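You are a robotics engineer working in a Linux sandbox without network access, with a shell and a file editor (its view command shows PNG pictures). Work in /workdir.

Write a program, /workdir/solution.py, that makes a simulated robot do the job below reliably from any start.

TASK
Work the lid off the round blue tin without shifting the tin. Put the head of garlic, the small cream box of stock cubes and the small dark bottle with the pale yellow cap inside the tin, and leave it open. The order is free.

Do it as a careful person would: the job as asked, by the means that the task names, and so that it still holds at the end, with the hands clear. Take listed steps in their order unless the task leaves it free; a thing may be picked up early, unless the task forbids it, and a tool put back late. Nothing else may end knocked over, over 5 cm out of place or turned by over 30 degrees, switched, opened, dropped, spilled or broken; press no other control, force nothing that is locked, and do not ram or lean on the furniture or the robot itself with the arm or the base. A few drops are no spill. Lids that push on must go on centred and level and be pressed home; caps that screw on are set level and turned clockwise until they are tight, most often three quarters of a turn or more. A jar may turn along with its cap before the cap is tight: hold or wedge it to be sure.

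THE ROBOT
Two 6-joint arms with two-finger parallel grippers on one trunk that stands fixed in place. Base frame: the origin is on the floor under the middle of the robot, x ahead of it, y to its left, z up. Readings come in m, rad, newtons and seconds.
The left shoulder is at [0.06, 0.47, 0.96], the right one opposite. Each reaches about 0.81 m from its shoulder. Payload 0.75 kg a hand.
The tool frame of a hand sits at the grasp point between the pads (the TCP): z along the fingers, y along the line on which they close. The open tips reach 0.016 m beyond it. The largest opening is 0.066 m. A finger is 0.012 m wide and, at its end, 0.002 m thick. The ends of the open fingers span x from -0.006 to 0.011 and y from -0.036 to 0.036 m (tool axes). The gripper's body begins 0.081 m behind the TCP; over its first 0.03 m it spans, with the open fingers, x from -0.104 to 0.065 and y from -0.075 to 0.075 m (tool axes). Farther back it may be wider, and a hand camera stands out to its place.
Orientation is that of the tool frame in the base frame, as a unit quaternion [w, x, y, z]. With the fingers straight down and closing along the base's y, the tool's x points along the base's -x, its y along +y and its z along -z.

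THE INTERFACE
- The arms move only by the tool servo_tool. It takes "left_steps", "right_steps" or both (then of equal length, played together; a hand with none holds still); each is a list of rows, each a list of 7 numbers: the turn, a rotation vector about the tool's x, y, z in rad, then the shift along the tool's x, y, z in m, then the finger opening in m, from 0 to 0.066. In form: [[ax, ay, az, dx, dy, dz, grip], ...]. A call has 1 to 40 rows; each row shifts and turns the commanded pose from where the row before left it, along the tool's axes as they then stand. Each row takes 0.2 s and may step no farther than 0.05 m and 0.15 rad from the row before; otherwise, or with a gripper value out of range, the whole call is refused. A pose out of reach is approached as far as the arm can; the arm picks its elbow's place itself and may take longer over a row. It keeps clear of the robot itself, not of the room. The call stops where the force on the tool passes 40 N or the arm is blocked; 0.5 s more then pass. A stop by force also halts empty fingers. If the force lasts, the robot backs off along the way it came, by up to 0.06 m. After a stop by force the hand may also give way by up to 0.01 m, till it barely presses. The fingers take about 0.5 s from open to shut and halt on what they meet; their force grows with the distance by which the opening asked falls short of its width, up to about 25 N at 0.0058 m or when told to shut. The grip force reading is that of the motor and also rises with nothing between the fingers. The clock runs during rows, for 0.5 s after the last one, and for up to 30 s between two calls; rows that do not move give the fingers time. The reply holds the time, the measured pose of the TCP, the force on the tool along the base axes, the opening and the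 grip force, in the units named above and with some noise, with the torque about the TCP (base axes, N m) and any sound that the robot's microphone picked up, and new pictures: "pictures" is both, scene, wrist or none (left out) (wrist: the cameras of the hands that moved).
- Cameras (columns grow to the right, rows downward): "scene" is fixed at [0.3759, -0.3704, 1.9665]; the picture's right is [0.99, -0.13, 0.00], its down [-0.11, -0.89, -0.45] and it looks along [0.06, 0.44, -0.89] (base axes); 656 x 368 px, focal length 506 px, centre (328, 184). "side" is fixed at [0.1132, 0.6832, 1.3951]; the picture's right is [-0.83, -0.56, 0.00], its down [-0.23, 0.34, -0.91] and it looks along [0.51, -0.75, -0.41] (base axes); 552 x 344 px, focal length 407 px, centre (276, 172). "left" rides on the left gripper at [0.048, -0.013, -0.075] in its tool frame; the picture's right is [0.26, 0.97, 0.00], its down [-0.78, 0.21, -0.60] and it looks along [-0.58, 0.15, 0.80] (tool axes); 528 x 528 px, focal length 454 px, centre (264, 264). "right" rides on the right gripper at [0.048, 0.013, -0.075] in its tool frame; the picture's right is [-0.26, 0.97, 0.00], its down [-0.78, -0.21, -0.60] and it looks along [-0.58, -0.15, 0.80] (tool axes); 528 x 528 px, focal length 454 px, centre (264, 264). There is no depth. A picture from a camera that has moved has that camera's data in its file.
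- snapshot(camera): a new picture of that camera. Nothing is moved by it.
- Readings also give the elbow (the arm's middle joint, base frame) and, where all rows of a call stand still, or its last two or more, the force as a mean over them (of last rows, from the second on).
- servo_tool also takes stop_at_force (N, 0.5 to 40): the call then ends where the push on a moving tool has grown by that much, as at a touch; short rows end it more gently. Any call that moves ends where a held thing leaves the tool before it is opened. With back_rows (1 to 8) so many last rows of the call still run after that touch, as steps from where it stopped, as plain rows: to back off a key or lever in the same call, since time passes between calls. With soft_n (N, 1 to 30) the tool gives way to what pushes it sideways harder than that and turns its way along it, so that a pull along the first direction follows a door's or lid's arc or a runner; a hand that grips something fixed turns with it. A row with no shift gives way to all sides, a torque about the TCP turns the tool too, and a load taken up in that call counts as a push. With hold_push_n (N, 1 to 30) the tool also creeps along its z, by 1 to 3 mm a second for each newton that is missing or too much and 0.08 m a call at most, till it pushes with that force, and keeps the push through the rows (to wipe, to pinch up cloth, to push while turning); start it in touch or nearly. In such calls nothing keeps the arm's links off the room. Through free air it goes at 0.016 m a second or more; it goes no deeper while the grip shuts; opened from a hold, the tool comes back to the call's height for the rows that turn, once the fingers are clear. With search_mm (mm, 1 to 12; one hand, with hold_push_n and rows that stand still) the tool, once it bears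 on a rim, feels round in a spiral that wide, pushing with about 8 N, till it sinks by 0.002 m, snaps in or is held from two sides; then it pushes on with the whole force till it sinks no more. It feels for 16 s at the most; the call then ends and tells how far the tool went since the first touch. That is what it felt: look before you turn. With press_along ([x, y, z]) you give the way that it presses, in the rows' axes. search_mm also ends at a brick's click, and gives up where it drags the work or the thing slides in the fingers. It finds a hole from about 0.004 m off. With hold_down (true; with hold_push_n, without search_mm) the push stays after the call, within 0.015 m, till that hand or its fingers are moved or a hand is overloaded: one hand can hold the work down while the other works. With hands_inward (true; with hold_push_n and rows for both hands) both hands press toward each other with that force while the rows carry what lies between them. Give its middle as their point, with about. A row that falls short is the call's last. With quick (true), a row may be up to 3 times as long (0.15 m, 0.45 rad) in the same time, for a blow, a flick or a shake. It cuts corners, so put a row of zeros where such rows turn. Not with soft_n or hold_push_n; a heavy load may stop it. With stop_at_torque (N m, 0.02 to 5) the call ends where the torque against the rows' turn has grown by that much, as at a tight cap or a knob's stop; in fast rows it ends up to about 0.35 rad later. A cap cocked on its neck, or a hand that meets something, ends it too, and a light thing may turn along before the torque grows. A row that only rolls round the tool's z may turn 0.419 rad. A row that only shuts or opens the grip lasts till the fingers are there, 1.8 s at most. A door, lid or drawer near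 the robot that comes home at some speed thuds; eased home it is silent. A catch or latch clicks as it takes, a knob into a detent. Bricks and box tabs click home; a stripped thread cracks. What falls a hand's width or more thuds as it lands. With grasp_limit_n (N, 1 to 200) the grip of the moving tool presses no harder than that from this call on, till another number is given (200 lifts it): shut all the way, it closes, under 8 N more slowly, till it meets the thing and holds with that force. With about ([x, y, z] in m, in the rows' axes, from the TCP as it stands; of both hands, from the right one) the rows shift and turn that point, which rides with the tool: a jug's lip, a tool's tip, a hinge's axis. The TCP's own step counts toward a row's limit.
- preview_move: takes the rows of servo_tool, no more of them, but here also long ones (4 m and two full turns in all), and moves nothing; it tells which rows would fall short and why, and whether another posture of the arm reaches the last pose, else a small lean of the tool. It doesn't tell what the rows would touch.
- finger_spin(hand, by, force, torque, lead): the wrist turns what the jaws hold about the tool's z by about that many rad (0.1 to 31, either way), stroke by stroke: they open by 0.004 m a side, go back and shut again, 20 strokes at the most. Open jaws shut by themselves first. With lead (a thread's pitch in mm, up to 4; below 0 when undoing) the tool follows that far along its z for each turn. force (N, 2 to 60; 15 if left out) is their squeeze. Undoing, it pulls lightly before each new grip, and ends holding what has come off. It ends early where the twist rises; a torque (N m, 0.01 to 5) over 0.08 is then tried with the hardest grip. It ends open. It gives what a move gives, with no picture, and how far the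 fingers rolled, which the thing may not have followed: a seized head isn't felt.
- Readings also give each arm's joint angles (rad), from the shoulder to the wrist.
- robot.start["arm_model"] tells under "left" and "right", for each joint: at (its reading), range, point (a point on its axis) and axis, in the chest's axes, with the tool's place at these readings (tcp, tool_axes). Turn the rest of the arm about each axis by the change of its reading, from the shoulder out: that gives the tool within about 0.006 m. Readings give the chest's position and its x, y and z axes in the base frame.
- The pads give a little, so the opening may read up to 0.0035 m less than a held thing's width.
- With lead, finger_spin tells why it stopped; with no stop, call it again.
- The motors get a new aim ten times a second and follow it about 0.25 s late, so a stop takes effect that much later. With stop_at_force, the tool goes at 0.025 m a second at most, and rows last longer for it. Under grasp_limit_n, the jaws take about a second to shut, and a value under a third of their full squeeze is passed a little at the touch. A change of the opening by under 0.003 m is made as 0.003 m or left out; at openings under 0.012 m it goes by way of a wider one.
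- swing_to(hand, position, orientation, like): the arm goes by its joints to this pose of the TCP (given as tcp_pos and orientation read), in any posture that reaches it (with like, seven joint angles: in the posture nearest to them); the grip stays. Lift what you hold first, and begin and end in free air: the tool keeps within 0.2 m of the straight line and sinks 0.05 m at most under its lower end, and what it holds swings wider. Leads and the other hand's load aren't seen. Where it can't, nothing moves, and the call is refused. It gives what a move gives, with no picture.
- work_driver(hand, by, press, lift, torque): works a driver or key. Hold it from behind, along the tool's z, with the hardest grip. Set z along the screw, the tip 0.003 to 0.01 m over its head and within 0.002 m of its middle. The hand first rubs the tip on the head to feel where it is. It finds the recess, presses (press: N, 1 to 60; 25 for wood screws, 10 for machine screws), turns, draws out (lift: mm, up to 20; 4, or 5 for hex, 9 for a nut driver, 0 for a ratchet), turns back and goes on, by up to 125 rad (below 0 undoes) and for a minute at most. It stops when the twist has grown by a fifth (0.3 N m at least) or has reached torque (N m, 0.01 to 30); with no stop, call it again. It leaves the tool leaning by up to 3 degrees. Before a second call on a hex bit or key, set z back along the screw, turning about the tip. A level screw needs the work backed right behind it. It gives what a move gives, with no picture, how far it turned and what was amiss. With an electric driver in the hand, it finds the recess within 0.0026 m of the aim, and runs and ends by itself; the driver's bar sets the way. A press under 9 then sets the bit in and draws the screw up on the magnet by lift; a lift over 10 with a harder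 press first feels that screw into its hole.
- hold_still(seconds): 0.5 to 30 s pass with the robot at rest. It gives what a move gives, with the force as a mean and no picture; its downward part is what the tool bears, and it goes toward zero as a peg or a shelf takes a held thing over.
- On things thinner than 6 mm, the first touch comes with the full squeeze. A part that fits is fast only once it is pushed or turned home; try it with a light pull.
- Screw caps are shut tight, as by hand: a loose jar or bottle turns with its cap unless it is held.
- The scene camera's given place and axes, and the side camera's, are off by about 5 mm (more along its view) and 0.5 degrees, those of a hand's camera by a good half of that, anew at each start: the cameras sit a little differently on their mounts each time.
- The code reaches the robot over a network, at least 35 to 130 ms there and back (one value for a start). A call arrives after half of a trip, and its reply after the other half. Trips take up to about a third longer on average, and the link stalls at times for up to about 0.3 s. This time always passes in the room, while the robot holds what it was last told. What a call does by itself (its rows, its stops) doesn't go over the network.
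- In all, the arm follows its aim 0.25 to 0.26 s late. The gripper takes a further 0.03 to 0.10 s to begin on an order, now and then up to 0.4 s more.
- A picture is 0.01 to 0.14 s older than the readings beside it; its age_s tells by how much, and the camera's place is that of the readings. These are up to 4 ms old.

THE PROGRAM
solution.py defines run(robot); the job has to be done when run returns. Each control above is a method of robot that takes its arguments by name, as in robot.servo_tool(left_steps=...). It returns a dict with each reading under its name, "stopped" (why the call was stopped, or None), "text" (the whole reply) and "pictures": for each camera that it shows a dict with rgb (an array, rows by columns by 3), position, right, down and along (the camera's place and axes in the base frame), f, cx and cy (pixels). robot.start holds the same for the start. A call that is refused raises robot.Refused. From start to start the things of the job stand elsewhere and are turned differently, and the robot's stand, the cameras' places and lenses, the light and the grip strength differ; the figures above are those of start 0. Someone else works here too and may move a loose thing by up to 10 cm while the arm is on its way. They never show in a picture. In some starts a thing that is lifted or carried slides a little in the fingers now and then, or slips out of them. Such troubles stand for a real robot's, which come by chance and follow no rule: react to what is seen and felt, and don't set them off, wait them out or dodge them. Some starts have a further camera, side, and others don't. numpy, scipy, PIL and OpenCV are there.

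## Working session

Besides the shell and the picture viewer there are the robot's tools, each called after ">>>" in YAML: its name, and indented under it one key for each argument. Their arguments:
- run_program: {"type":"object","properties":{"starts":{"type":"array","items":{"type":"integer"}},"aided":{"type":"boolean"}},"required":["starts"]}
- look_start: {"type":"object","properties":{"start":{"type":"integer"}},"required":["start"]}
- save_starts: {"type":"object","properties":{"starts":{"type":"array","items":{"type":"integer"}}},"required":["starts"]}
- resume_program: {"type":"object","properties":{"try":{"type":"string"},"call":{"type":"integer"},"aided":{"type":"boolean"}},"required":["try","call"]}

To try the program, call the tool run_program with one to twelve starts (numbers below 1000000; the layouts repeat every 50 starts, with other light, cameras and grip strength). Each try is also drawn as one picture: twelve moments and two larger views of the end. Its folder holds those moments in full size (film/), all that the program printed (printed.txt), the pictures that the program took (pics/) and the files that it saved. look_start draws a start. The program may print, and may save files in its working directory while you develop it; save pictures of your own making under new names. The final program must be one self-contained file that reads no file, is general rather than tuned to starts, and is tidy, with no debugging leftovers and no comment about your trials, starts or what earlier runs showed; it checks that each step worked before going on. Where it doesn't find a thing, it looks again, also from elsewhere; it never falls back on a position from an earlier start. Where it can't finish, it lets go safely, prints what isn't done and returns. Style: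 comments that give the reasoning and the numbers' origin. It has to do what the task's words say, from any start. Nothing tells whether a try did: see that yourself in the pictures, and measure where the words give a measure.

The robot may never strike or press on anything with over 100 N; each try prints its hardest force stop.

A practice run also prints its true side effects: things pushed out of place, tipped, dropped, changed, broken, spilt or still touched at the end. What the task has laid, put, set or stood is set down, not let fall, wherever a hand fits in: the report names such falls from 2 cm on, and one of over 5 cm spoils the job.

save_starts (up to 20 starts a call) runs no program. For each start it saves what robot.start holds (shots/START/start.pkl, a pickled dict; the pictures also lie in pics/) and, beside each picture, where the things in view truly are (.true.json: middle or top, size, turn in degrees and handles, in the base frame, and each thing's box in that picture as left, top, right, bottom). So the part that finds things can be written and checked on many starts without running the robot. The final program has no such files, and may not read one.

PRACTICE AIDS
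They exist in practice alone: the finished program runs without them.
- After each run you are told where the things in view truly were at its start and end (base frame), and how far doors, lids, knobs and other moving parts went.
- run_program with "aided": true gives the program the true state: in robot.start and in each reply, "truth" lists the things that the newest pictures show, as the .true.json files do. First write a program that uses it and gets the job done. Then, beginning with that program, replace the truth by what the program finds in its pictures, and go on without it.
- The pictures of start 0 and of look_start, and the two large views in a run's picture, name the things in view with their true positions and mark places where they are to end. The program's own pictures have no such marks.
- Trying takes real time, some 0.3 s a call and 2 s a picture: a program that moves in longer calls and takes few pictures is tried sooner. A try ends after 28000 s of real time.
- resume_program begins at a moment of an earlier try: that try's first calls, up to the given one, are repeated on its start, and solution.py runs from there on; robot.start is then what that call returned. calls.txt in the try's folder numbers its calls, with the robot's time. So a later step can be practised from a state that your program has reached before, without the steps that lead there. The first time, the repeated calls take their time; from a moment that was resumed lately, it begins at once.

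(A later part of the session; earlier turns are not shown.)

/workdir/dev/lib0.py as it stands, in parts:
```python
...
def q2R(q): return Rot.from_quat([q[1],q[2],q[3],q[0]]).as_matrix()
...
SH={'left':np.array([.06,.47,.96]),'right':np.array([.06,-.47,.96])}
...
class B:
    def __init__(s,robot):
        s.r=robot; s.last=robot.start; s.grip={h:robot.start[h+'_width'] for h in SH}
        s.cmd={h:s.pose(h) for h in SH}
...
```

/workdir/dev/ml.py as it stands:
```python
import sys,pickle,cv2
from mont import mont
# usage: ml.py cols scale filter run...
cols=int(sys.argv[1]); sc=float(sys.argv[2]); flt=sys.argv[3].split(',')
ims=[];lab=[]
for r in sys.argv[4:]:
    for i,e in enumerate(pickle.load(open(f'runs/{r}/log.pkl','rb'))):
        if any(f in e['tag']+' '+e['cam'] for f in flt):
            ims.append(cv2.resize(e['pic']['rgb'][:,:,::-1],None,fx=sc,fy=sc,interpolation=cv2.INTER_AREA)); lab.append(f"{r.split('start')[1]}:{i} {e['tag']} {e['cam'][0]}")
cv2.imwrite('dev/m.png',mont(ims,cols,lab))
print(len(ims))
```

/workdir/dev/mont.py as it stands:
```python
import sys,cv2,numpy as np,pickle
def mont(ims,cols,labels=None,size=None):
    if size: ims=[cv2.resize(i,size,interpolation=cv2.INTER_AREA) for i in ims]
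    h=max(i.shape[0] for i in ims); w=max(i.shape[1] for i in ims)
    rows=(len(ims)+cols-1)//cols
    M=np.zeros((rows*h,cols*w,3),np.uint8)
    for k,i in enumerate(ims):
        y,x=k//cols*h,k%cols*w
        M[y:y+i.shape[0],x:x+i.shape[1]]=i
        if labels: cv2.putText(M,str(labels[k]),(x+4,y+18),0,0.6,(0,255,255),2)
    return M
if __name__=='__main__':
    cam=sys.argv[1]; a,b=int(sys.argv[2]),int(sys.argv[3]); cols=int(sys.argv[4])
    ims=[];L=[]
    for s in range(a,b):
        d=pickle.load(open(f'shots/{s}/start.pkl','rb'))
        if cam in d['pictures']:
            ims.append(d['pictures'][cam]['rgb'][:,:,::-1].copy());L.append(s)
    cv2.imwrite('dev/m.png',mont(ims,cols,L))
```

View /workdir/dev/m.png

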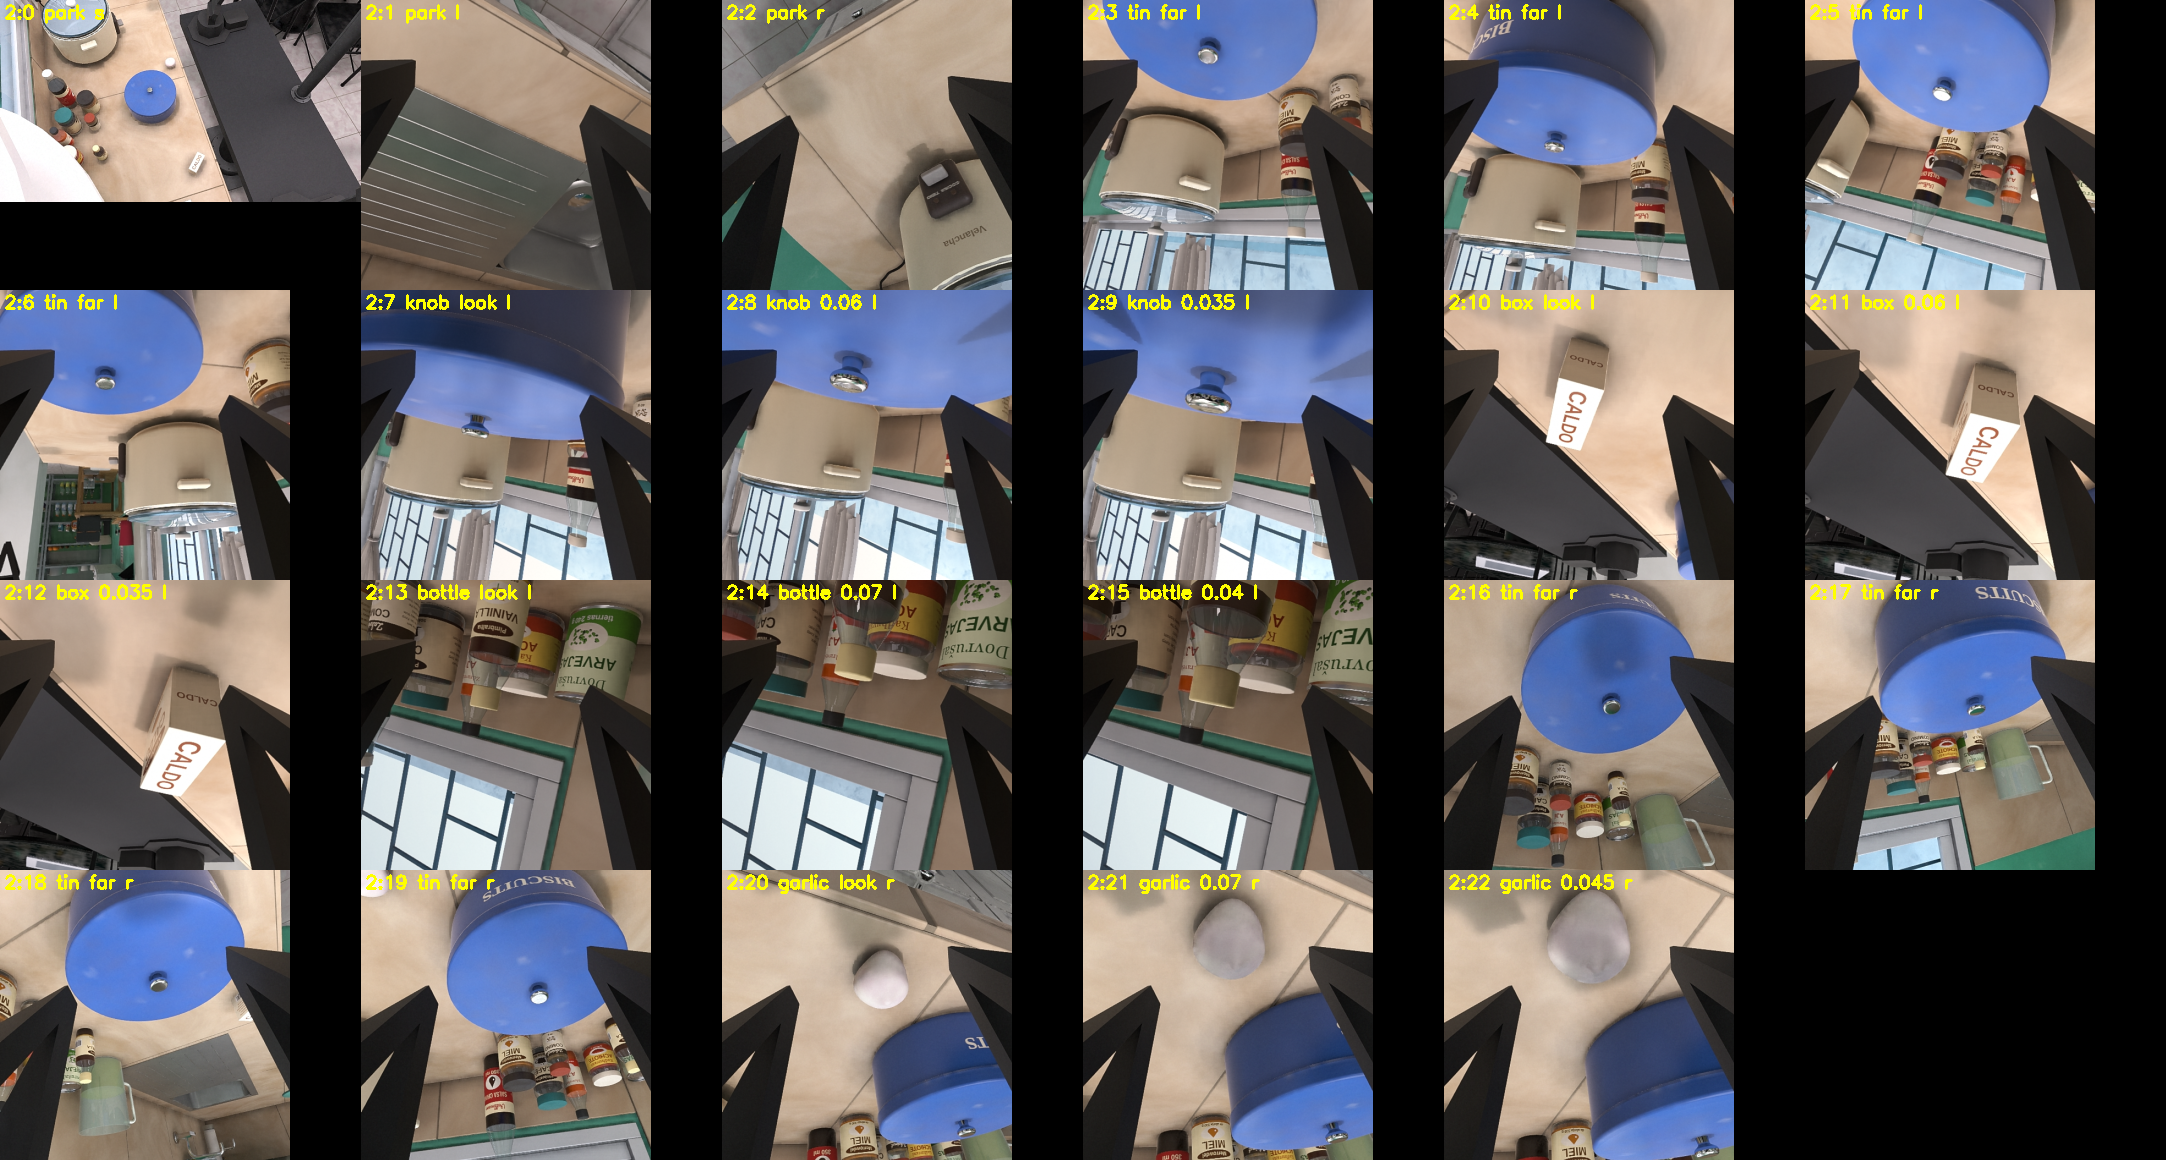

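>>> run_program:
  starts: [5,7,8,11,14,17,18]
  aided: true

```text
start 5: the program ran to its end; ended at 72 s after 51 calls; force stops 0; side effects: none; picture: runs/007_start5/film.png
truly, at the start (base frame, m): biscuit tin middle [0.44, -0.07, 0.952], turned -90.0 degrees; bottle of vanilla essence middle [0.601, 0.017, 0.965], turned -36.0 degrees; head of garlic middle [0.342, -0.326, 0.933], turned 54.0 degrees; box of stock cubes middle [0.439, 0.135, 0.935], turned -151.0 degrees; lid middle [0.44, -0.07, 0.998], turned -90.0 degrees; rice cooker lever middle [0.483, -0.462, 0.974], slid to -0.0 (shut 0.0, open 0.016)
truly, at the end (base frame, m): biscuit tin middle [0.44, -0.07, 0.952], turned -90.0 degrees; bottle of vanilla essence middle [0.601, 0.017, 0.965], turned -36.0 degrees; head of garlic middle [0.342, -0.326, 0.933], turned 54.0 degrees; box of stock cubes middle [0.439, 0.135, 0.935], turned -151.0 degrees; rice cooker lever middle [0.483, -0.462, 0.974], slid to -0.0 (shut 0.0, open 0.016); rice cooker lid middle [0.64, -0.44, 1.135], turned -90.0 degrees; rice cooker pot middle [0.64, -0.44, 1.033], turned -90.0 degrees; rice cooker middle [0.634, -0.441, 1.005], turned -82.0 degrees
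truly, parts that move: rice cooker lever slides from 0 (shut) to 16 (open) mm: -0 at the start, -0 to -0 on the way, -0 at the end

start 7: the program crashed; ended at 0 s after 1 calls; force stops 0; side effects: none; picture: runs/007_start7/film.png
truly, at the start (base frame, m): biscuit tin middle [0.44, 0.08, 0.952], turned -90.0 degrees; bottle of vanilla essence middle [0.626, 0.262, 0.965], turned -84.0 degrees; head of garlic middle [0.356, -0.215, 0.933], turned 6.0 degrees; box of stock cubes middle [0.405, 0.231, 0.935], turned 71.0 degrees; lid middle [0.44, 0.08, 0.998], turned -90.0 degrees; rice cooker lever middle [0.483, -0.312, 0.974], slid to -0.0 (shut 0.0, open 0.016); rice cooker lid middle [0.64, -0.29, 1.135], turned -90.0 degrees; rice cooker pot middle [0.64, -0.29, 1.033], turned -90.0 degrees; rice cooker middle [0.634, -0.291, 1.005], turned -82.0 degrees
truly, at the end (base frame, m): biscuit tin middle [0.44, 0.08, 0.952], turned -90.0 degrees; bottle of vanilla essence middle [0.626, 0.262, 0.965], turned -84.0 degrees; head of garlic middle [0.356, -0.215, 0.933], turned 6.0 degrees; box of stock cubes middle [0.405, 0.231, 0.935], turned 71.0 degrees; lid middle [0.44, 0.08, 0.998], turned -90.0 degrees; rice cooker lever middle [0.483, -0.312, 0.974], slid to -0.0 (shut 0.0, open 0.016); rice cooker lid middle [0.64, -0.29, 1.135], turned -90.0 degrees; rice cooker pot middle [0.64, -0.29, 1.033], turned -90.0 degrees; rice cooker middle [0.634, -0.291, 1.005], turned -82.0 degrees
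truly, parts that move: rice cooker lever slides from 0 (shut) to 16 (open) mm: -0 at the start, -0 to -0 on the way, -0 at the end
Traceback (most recent call last):
  File "solution.py", line 101, in run
    for h in SH: path(b,h,[(park[h],toolR(heading(h,park[h]),0))])
                 ~~~~^^^^^^^^^^^^^^^^^^^^^^^^^^^^^^^^^^^^^^^^^^^^^
  File "solution.py", line 91, in path
    for i in range(0,len(rows),40): b.last=b.r.servo_tool(**{h+'_steps':rows[i:i+40]})
                                           ~~~~~~~~~~~~~~^^^^^^^^^^^^^^^^^^^^^^^^^^^^^
Refused: 0.0661 is not a number from 0 to 0.066

start 8: the program ran to its end; ended at 69 s after 51 calls; force stops 0; side effects: none; picture: runs/007_start8/film.png
truly, at the start (base frame, m): biscuit tin middle [0.54, -0.02, 0.952], turned -90.0 degrees; bottle of vanilla essence middle [0.724, 0.185, 0.965], turned -46.0 degrees; head of garlic middle [0.517, -0.21, 0.933], turned -176.0 degrees; box of stock cubes middle [0.583, 0.179, 0.935], turned 124.0 degrees; lid middle [0.54, -0.02, 0.998], turned -90.0 degrees
truly, at the end (base frame, m): biscuit tin middle [0.54, -0.02, 0.952], turned -90.0 degrees; bottle of vanilla essence middle [0.724, 0.185, 0.965], turned -46.0 degrees; head of garlic middle [0.517, -0.21, 0.933], turned -176.0 degrees; box of stock cubes middle [0.583, 0.179, 0.935], turned 124.0 degrees; rice cooker lever middle [0.583, -0.412, 0.974], slid to -0.0 (shut 0.0, open 0.016)
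truly, parts that move: rice cooker lever slides from 0 (shut) to 16 (open) mm: -0 at the start, -0 to -0 on the way, -0 at the end; third counter drawer slides from 0 (shut) to 370 (open) mm: 0 at the start, 0 to 0 on the way, 0 at the end; fourth counter drawer slides from 0 (shut) to 370 (open) mm: 0 at the start, 0 to 0 on the way, 0 at the end

start 11: the program ran to its end; ended at 69 s after 51 calls; force stops 0; side effects: none; picture: runs/007_start11/film.png
truly, at the start (base frame, m): biscuit tin middle [0.44, -0.02, 0.952], turned -90.0 degrees; bottle of vanilla essence middle [0.58, 0.045, 0.965], turned 30.0 degrees; head of garlic middle [0.317, -0.218, 0.933], turned -178.0 degrees; box of stock cubes middle [0.434, 0.112, 0.935], turned 179.0 degrees; lid middle [0.44, -0.02, 0.998], turned -90.0 degrees; rice cooker lever middle [0.483, -0.412, 0.974], slid to -0.0 (shut 0.0, open 0.016); rice cooker lid middle [0.64, -0.39, 1.135], turned -90.0 degrees; rice cooker pot middle [0.64, -0.39, 1.033], turned -90.0 degrees; rice cooker middle [0.634, -0.391, 1.005], turned -82.0 degrees; jar of honey middle [0.68, -0.06, 0.962], turned -75.0 degrees
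truly, at the end (base frame, m): biscuit tin middle [0.443, -0.023, 0.952], turned -91.0 degrees; bottle of vanilla essence middle [0.58, 0.045, 0.965], turned 30.0 degrees; head of garlic middle [0.317, -0.218, 0.933], turned -178.0 degrees; box of stock cubes middle [0.434, 0.112, 0.935], turned 179.0 degrees; rice cooker lever middle [0.483, -0.412, 0.974], slid to -0.0 (shut 0.0, open 0.016); rice cooker lid middle [0.64, -0.39, 1.135], turned -90.0 degrees; rice cooker pot middle [0.64, -0.39, 1.033], turned -90.0 degrees; rice cooker middle [0.634, -0.391, 1.005], turned -82.0 degrees
truly, parts that move: rice cooker lever slides from 0 (shut) to 16 (open) mm: -0 at the start, -0 to -0 on the way, -0 at the end; second counter drawer slides from 0 (shut) to 370 (open) mm: 0 at the start, 0 to 0 on the way, 0 at the end; third counter drawer slides from 0 (shut) to 370 (open) mm: 0 at the start, 0 to 0 on the way, 0 at the end

start 14: the program ran to its end; ended at 67 s after 51 calls; force stops 0; side effects: none; picture: runs/007_start14/film.png
truly, at the start (base frame, m): biscuit tin middle [0.44, -0.02, 0.952], turned -90.0 degrees; bottle of vanilla essence middle [0.667, 0.101, 0.965], turned -84.0 degrees; head of garlic middle [0.382, -0.221, 0.933], turned -27.0 degrees; box of stock cubes middle [0.498, 0.196, 0.935], turned 147.0 degrees; rice cooker lever middle [0.483, -0.412, 0.974], slid to -0.0 (shut 0.0, open 0.016); rice cooker lid middle [0.64, -0.39, 1.135], turned -90.0 degrees; rice cooker pot middle [0.64, -0.39, 1.033], turned -90.0 degrees; rice cooker middle [0.634, -0.391, 1.005], turned -82.0 degrees
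truly, at the end (base frame, m): biscuit tin middle [0.44, -0.02, 0.952], turned -90.0 degrees; bottle of vanilla essence middle [0.667, 0.101, 0.965], turned -84.0 degrees; head of garlic middle [0.403, -0.16, 0.933], turned -25.0 degrees; box of stock cubes middle [0.498, 0.196, 0.935], turned 147.0 degrees; rice cooker lever middle [0.483, -0.412, 0.974], slid to -0.0 (shut 0.0, open 0.016); rice cooker lid middle [0.64, -0.39, 1.135], turned -90.0 degrees; rice cooker pot middle [0.64, -0.39, 1.033], turned -90.0 degrees; rice cooker middle [0.634, -0.391, 1.005], turned -82.0 degrees
truly, parts that move: rice cooker lever slides from 0 (shut) to 16 (open) mm: -0 at the start, -0 to -0 on the way, -0 at the end; second counter drawer slides from 0 (shut) to 370 (open) mm: 0 at the start, 0 to 0 on the way, 0 at the end; third counter drawer slides from 0 (shut) to 370 (open) mm: 0 at the start, 0 to 0 on the way, 0 at the end; first counter drawer slides from 0 (shut) to 370 (open) mm: 0 at the start, 0 to 0 on the way, 0 at the end; fourth counter drawer slides from 0 (shut) to 370 (open) mm: 0 at the start, 0 to 0 on the way, 0 at the end

start 17: the program ran to its end; ended at 70 s after 51 calls; force stops 0; side effects: none; picture: runs/007_start17/film.png
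truly, at the start (base frame, m): biscuit tin middle [0.44, -0.02, 0.952], turned -90.0 degrees; bottle of vanilla essence middle [0.61, 0.023, 0.965], turned 176.0 degrees; head of garlic middle [0.466, -0.165, 0.933], turned -116.0 degrees; box of stock cubes middle [0.531, 0.217, 0.935], turned -1.0 degrees; lid middle [0.44, -0.02, 0.998], turned -90.0 degrees
truly, at the end (base frame, m): biscuit tin middle [0.44, -0.02, 0.952], turned -90.0 degrees; bottle of vanilla essence middle [0.61, 0.023, 0.965], turned 176.0 degrees; head of garlic middle [0.466, -0.165, 0.933], turned -116.0 degrees; box of stock cubes middle [0.539, 0.149, 0.935], turned -7.0 degrees; rice cooker lid middle [0.64, -0.39, 1.135], turned -90.0 degrees; rice cooker middle [0.634, -0.391, 1.005], turned -82.0 degrees
truly, parts that move: rice cooker lever slides from 0 (shut) to 16 (open) mm: -0 at the start, -0 to -0 on the way, -0 at the end

start 18: the program ran to its end; ended at 69 s after 51 calls; force stops 0; side effects: none; picture: runs/007_start18/film.png
truly, at the start (base frame, m): biscuit tin middle [0.49, -0.02, 0.952], turned -90.0 degrees; bottle of vanilla essence middle [0.635, 0.047, 0.965], turned 60.0 degrees; head of garlic middle [0.41, -0.246, 0.933], turned 116.0 degrees; box of stock cubes middle [0.357, 0.221, 0.935], turned -10.0 degrees; lid middle [0.49, -0.02, 0.998], turned -90.0 degrees; rice cooker lever middle [0.533, -0.412, 0.974], slid to -0.0 (shut 0.0, open 0.016)
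truly, at the end (base frame, m): biscuit tin middle [0.49, -0.02, 0.952], turned -90.0 degrees; bottle of vanilla essence middle [0.635, 0.047, 0.965], turned 60.0 degrees; head of garlic middle [0.41, -0.246, 0.933], turned 116.0 degrees; box of stock cubes middle [0.357, 0.221, 0.935], turned -10.0 degrees; rice cooker lever middle [0.533, -0.412, 0.974], slid to -0.0 (shut 0.0, open 0.016); rice cooker lid middle [0.69, -0.39, 1.135], turned -90.0 degrees
truly, parts that move: rice cooker lever slides from 0 (shut) to 16 (open) mm: -0 at the start, -0 to -0 on the way, -0 at the end; second counter drawer slides from 0 (shut) to 370 (open) mm: 0 at the start, 0 to 0 on the way, 0 at the end; first counter drawer slides from 0 (shut) to 370 (open) mm: 0 at the start, 0 to 0 on the way, 0 at the end
```

```bash
cd /workdir; python3 dev/ml.py 6 0.62 'bottle look,bottle 0.04' 006_start0 006_start1 007_start{5,7,8,11,14,17,18}
```

```text
Traceback (most recent call last):
  File "/workdir/dev/ml.py", line 7, in <module>
    for i,e in enumerate(pickle.load(open(f'runs/{r}/log.pkl','rb'))):
                                     ~~~~^^^^^^^^^^^^^^^^^^^^^^^^^^
FileNotFoundError: [Errno 2] No such file or directory: 'runs/007_start7/log.pkl'
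```

View /workdir/dev/m.png

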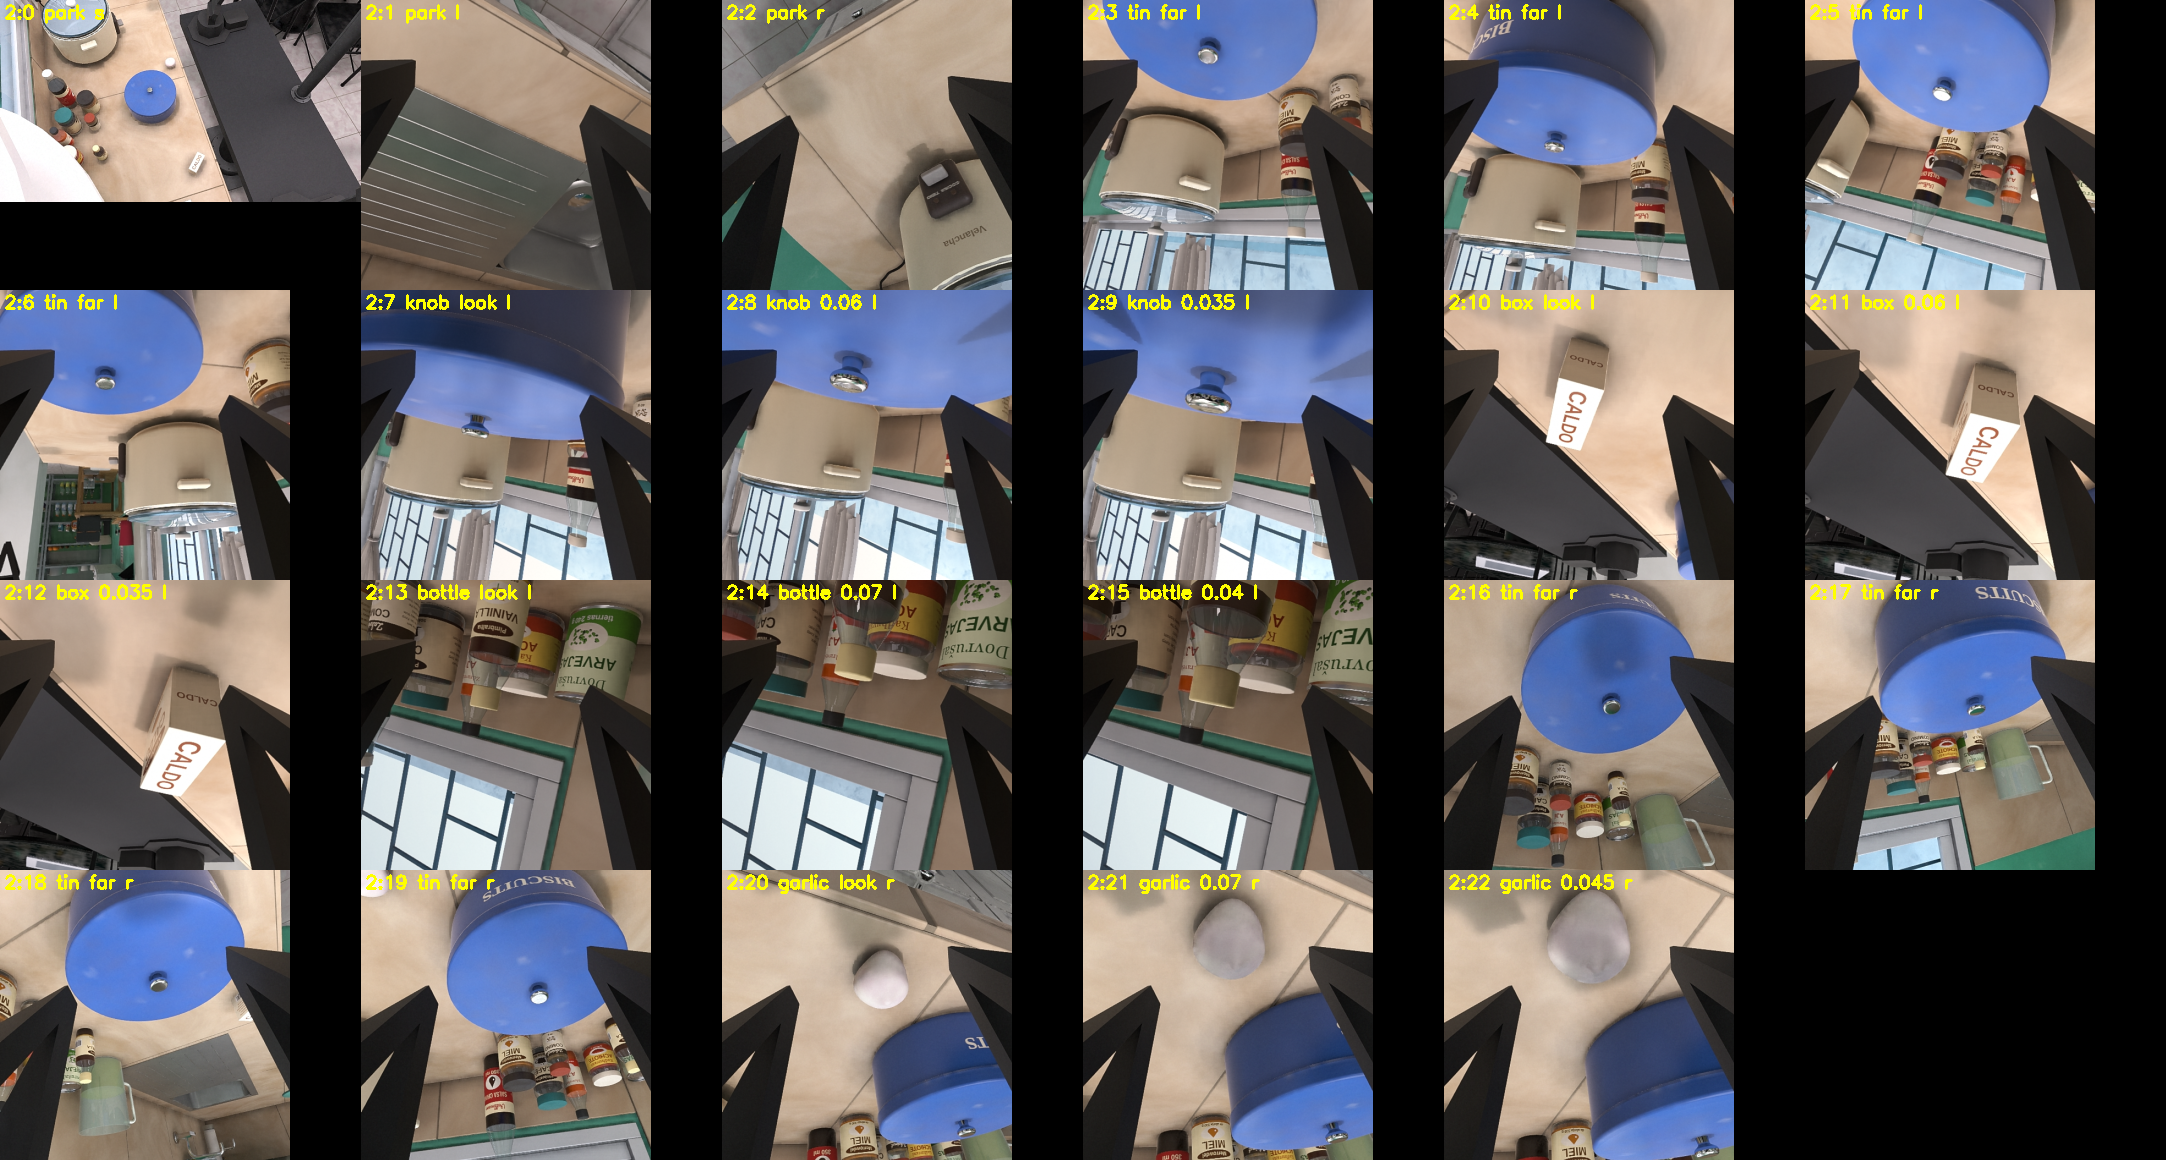

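```bash
cd /workdir; sed -i '1a import os\nif os.path.exists("/workdir/dev/m.png"): os.remove("/workdir/dev/m.png")' dev/mont.py; sed -i "s/s.grip={h:robot.start\[h+'_width'\] for h in SH}/s.grip={h:0.066 for h in SH}/" dev/lib0.py; python3 dev/ml.py 6 0.6 'bottle look,bottle 0.04' 006_start0 006_start1 007_start{5,8,11,14,17,18}
```

```text
16
```

View /workdir/dev/m.png

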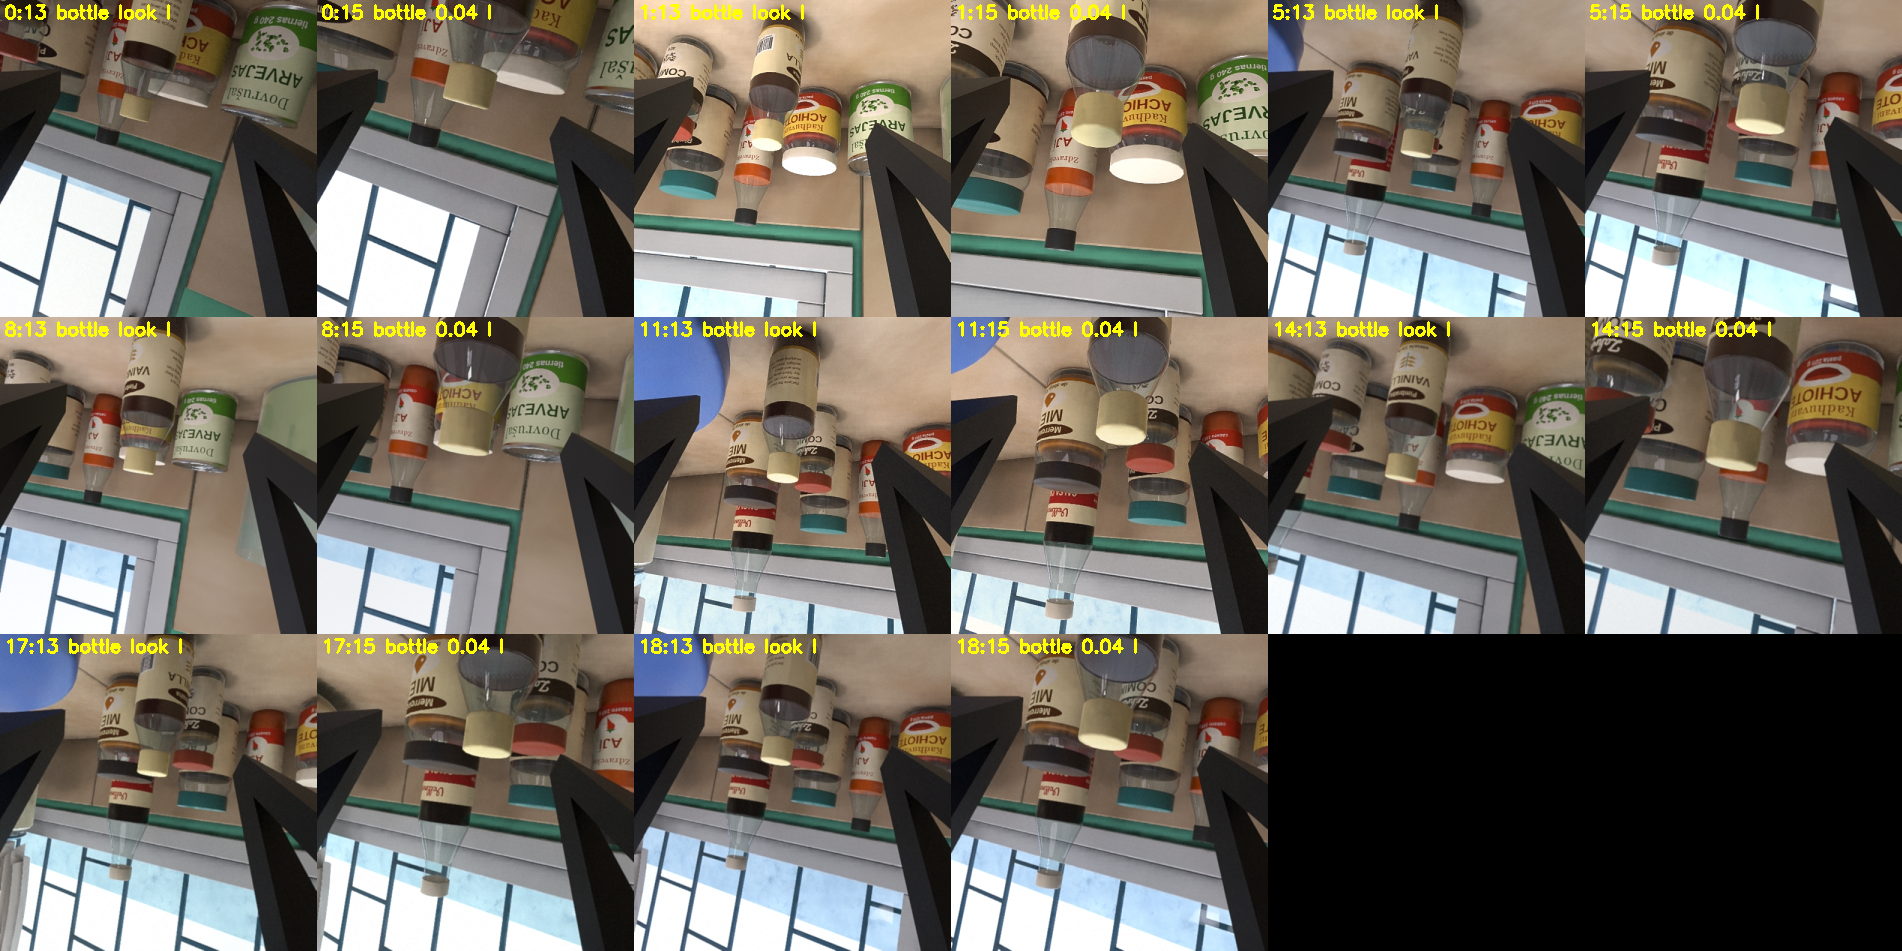

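```bash
cd /workdir; cat > dev/t3.py <<'E'
exec(open('dev/lib0.py').read())
from mont import mont
runs=['006_start0','006_start1','006_start2']+[f'007_start{s}' for s in (5,8,11,14,17,18)]
def ch(rgb,s=1.5):
    f=np.log(cv2.GaussianBlur(rgb.astype(np.float32),(0,0),s)+6)
    return f[...,0]-f[...,1],f[...,1]-f[...,2],f.mean(-1)
out=[]
for r in runs:
    L=pickle.load(open(f'runs/{r}/log.pkl','rb'))
    s=r+' '
    for i in (0,1,10,7,2,20):
        a,b,l=ch(L[i]['pic']['rgb'])
        m=(a>0.04)&(a<0.3)&(b>0.05)&(b<0.4)&(l>4.6)&(l<5.45)
        s+=f" | {L[i]['cam'][0]} {np.median(a[m]):.3f} {np.median(b[m]):.3f} {np.exp(np.median(l[m])):.0f}"
    print(s)
for r,i in (('006_start0',14),('006_start1',14),('007_start8',14),('007_start17',14),('006_start1',21),('007_start17',21),('007_start14',21),('007_start8',11)):
    L=pickle.load(open(f'runs/{r}/log.pkl','rb'))
    rgb=L[i]['pic']['rgb'][:330,90:420]
    a,b,l=ch(rgb)
    cm=lambda x,lo,hi:cv2.applyColorMap(np.clip((x-lo)/(hi-lo)*255,0,255).astype(np.uint8),cv2.COLORMAP_TURBO)
    out.append(np.vstack([rgb[:,:,::-1],cm(a,-0.05,0.3),cm(b,-0.1,0.6)]))
cv2.imwrite('dev/m.png',cv2.resize(np.hstack(out),None,fx=.72,fy=.72,interpolation=cv2.INTER_AREA))
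E
python3 dev/t3.py
```

```text
006_start0  | s 0.123 0.142 186 | l 0.118 0.133 164 | l 0.114 0.123 185 | l 0.108 0.157 159 | r 0.100 0.113 185 | r 0.099 0.110 167
006_start1  | s 0.120 0.193 183 | l 0.121 0.148 192 | l 0.124 0.155 199 | l 0.126 0.176 180 | r 0.111 0.134 220 | r 0.110 0.141 210
006_start2  | s 0.143 0.134 198 | l 0.137 0.142 162 | l 0.136 0.133 197 | l 0.119 0.153 155 | r 0.106 0.129 167 | r 0.110 0.122 185
007_start5  | s 0.135 0.149 184 | l 0.102 0.107 174 | l 0.104 0.116 170 | l 0.084 0.128 161 | r 0.144 0.136 181 | r 0.151 0.143 178
007_start8  | s 0.103 0.106 192 | l 0.112 0.114 169 | l 0.108 0.115 176 | l 0.095 0.127 155 | r 0.084 0.104 202 | r 0.091 0.114 198
007_start11  | s 0.110 0.103 190 | l 0.127 0.147 172 | l 0.135 0.158 162 | l 0.116 0.171 163 | r 0.117 0.135 173 | r 0.123 0.138 171
007_start14  | s 0.131 0.148 157 | l 0.103 0.115 188 | l 0.102 0.124 165 | l 0.096 0.139 170 | r 0.089 0.111 174 | r 0.093 0.118 169
007_start17  | s 0.118 0.110 191 | l 0.097 0.140 186 | l 0.100 0.157 176 | l 0.089 0.166 181 | r 0.051 0.115 114 | r 0.059 0.114 115
007_start18  | s 0.124 0.130 163 | l 0.110 0.117 174 | l 0.120 0.123 166 | l 0.097 0.140 148 | r 0.154 0.144 198 | r 0.162 0.162 183
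```

View /workdir/dev/m.png

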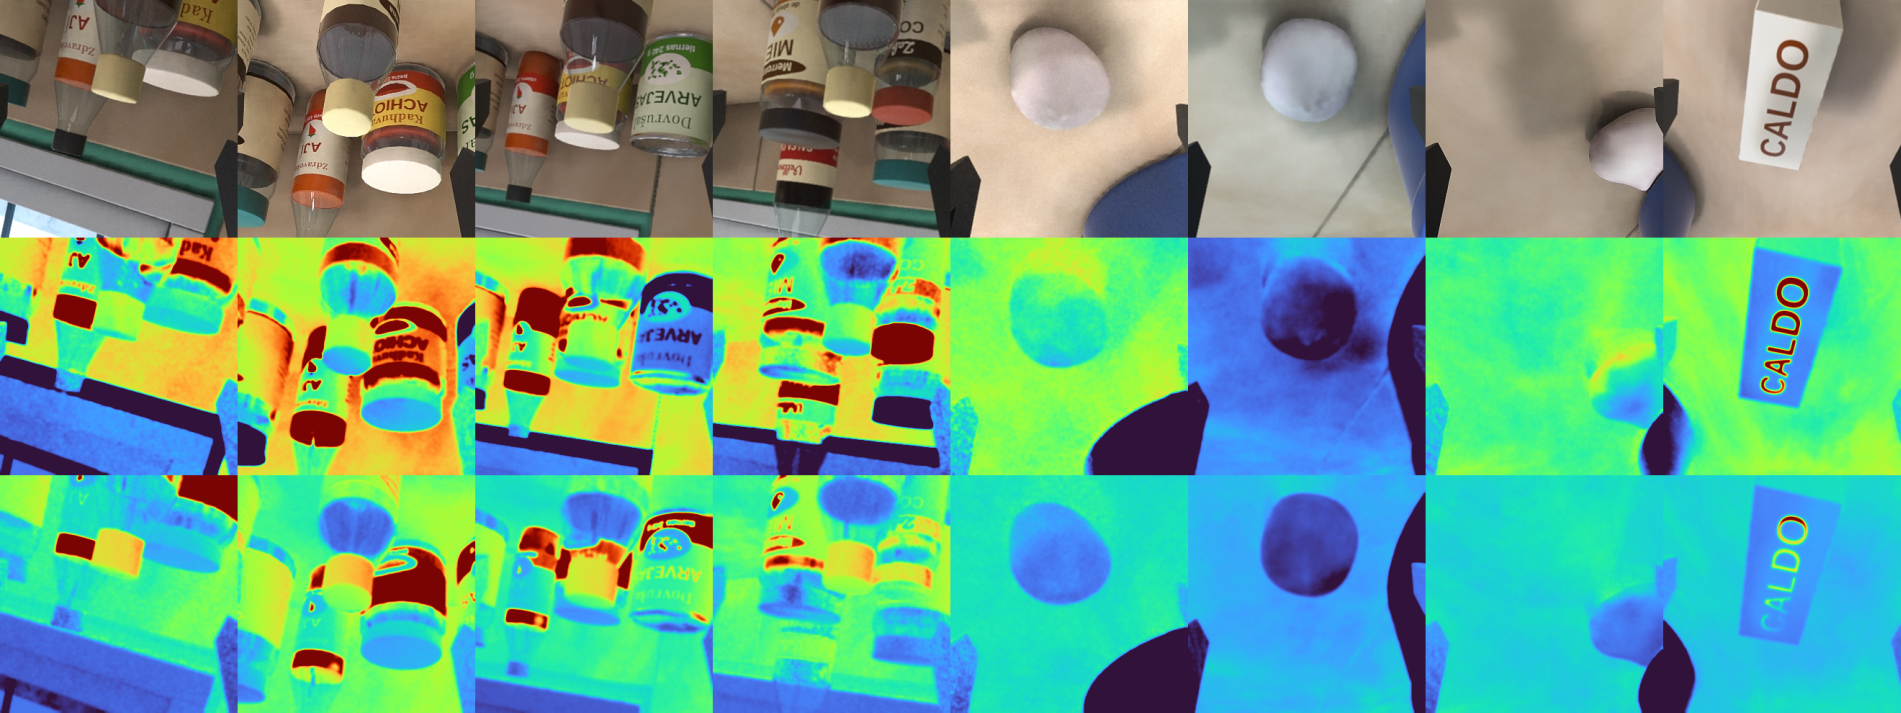

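```bash
cd /workdir; cat > dev/t4.py <<'E'
exec(open('dev/lib0.py').read())
from mont import mont
out=[];lab=[]
for s in range(0,20,2):
    d=pickle.load(open(f'shots/{s}/start.pkl','rb'))
    for h in SH:
        c=d['pictures'][h]; R=q2R(d[h+'_orientation']); p=np.array(d[h+'_tcp_pos'])
        if s<6: print(s,h,R.T@(c['position']-p),R.T@c['along'],R.T@c['right'],c['f'],c['rgb'].shape)
        if h=='left':
            im=(255*(c['rgb'][:,:,::-1]/255.)**.6).astype(np.uint8)
            for y in (-.033,.033):
                for x in (-.005,0,.005):
                    for z in (0.016,0):
                        dd=p+R@[x,y,z]-c['position']; u=c['cx']+c['f']*dd@c['right']/(dd@c['along']); v=c['cy']+c['f']*dd@c['down']/(dd@c['along'])
                        cv2.circle(im,(int(u),int(v)),1,(0,0,255),-1)
            out.append(np.hstack([im[90:250,40:160],im[150:310,350:470]]));lab.append(s)
cv2.imwrite('dev/m.png',mont([cv2.resize(o,None,fx=1.5,fy=1.5) for o in out],5,lab))
E
python3 dev/t4.py
```

```text
0 left [ 0.0488 -0.0123 -0.0747] [-0.5774  0.1524  0.802 ] [0.2573 0.9663 0.0016] 454.2 (528, 528, 3)
0 right [ 0.0486  0.0135 -0.0756] [-0.5781 -0.1524  0.8016] [-0.2547  0.967   0.0001] 454.2 (528, 528, 3)
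2 left [ 0.0491 -0.0125 -0.0747] [-0.5774  0.1521  0.8021] [0.2567 0.9665 0.0016] 454.2 (528, 528, 3)
2 right [ 0.0492  0.0126 -0.0759] [-0.5771 -0.1547  0.8019] [-0.2551  0.9669  0.0029] 454.2 (528, 528, 3)
4 left [ 0.0484 -0.0124 -0.0749] [-0.5766  0.1539  0.8024] [ 0.2575  0.9662 -0.0002] 454.2 (528, 528, 3)
4 right [ 0.0489  0.0134 -0.0756] [-0.5778 -0.1534  0.8016] [-0.2559  0.9667  0.0006] 454.2 (528, 528, 3)
```

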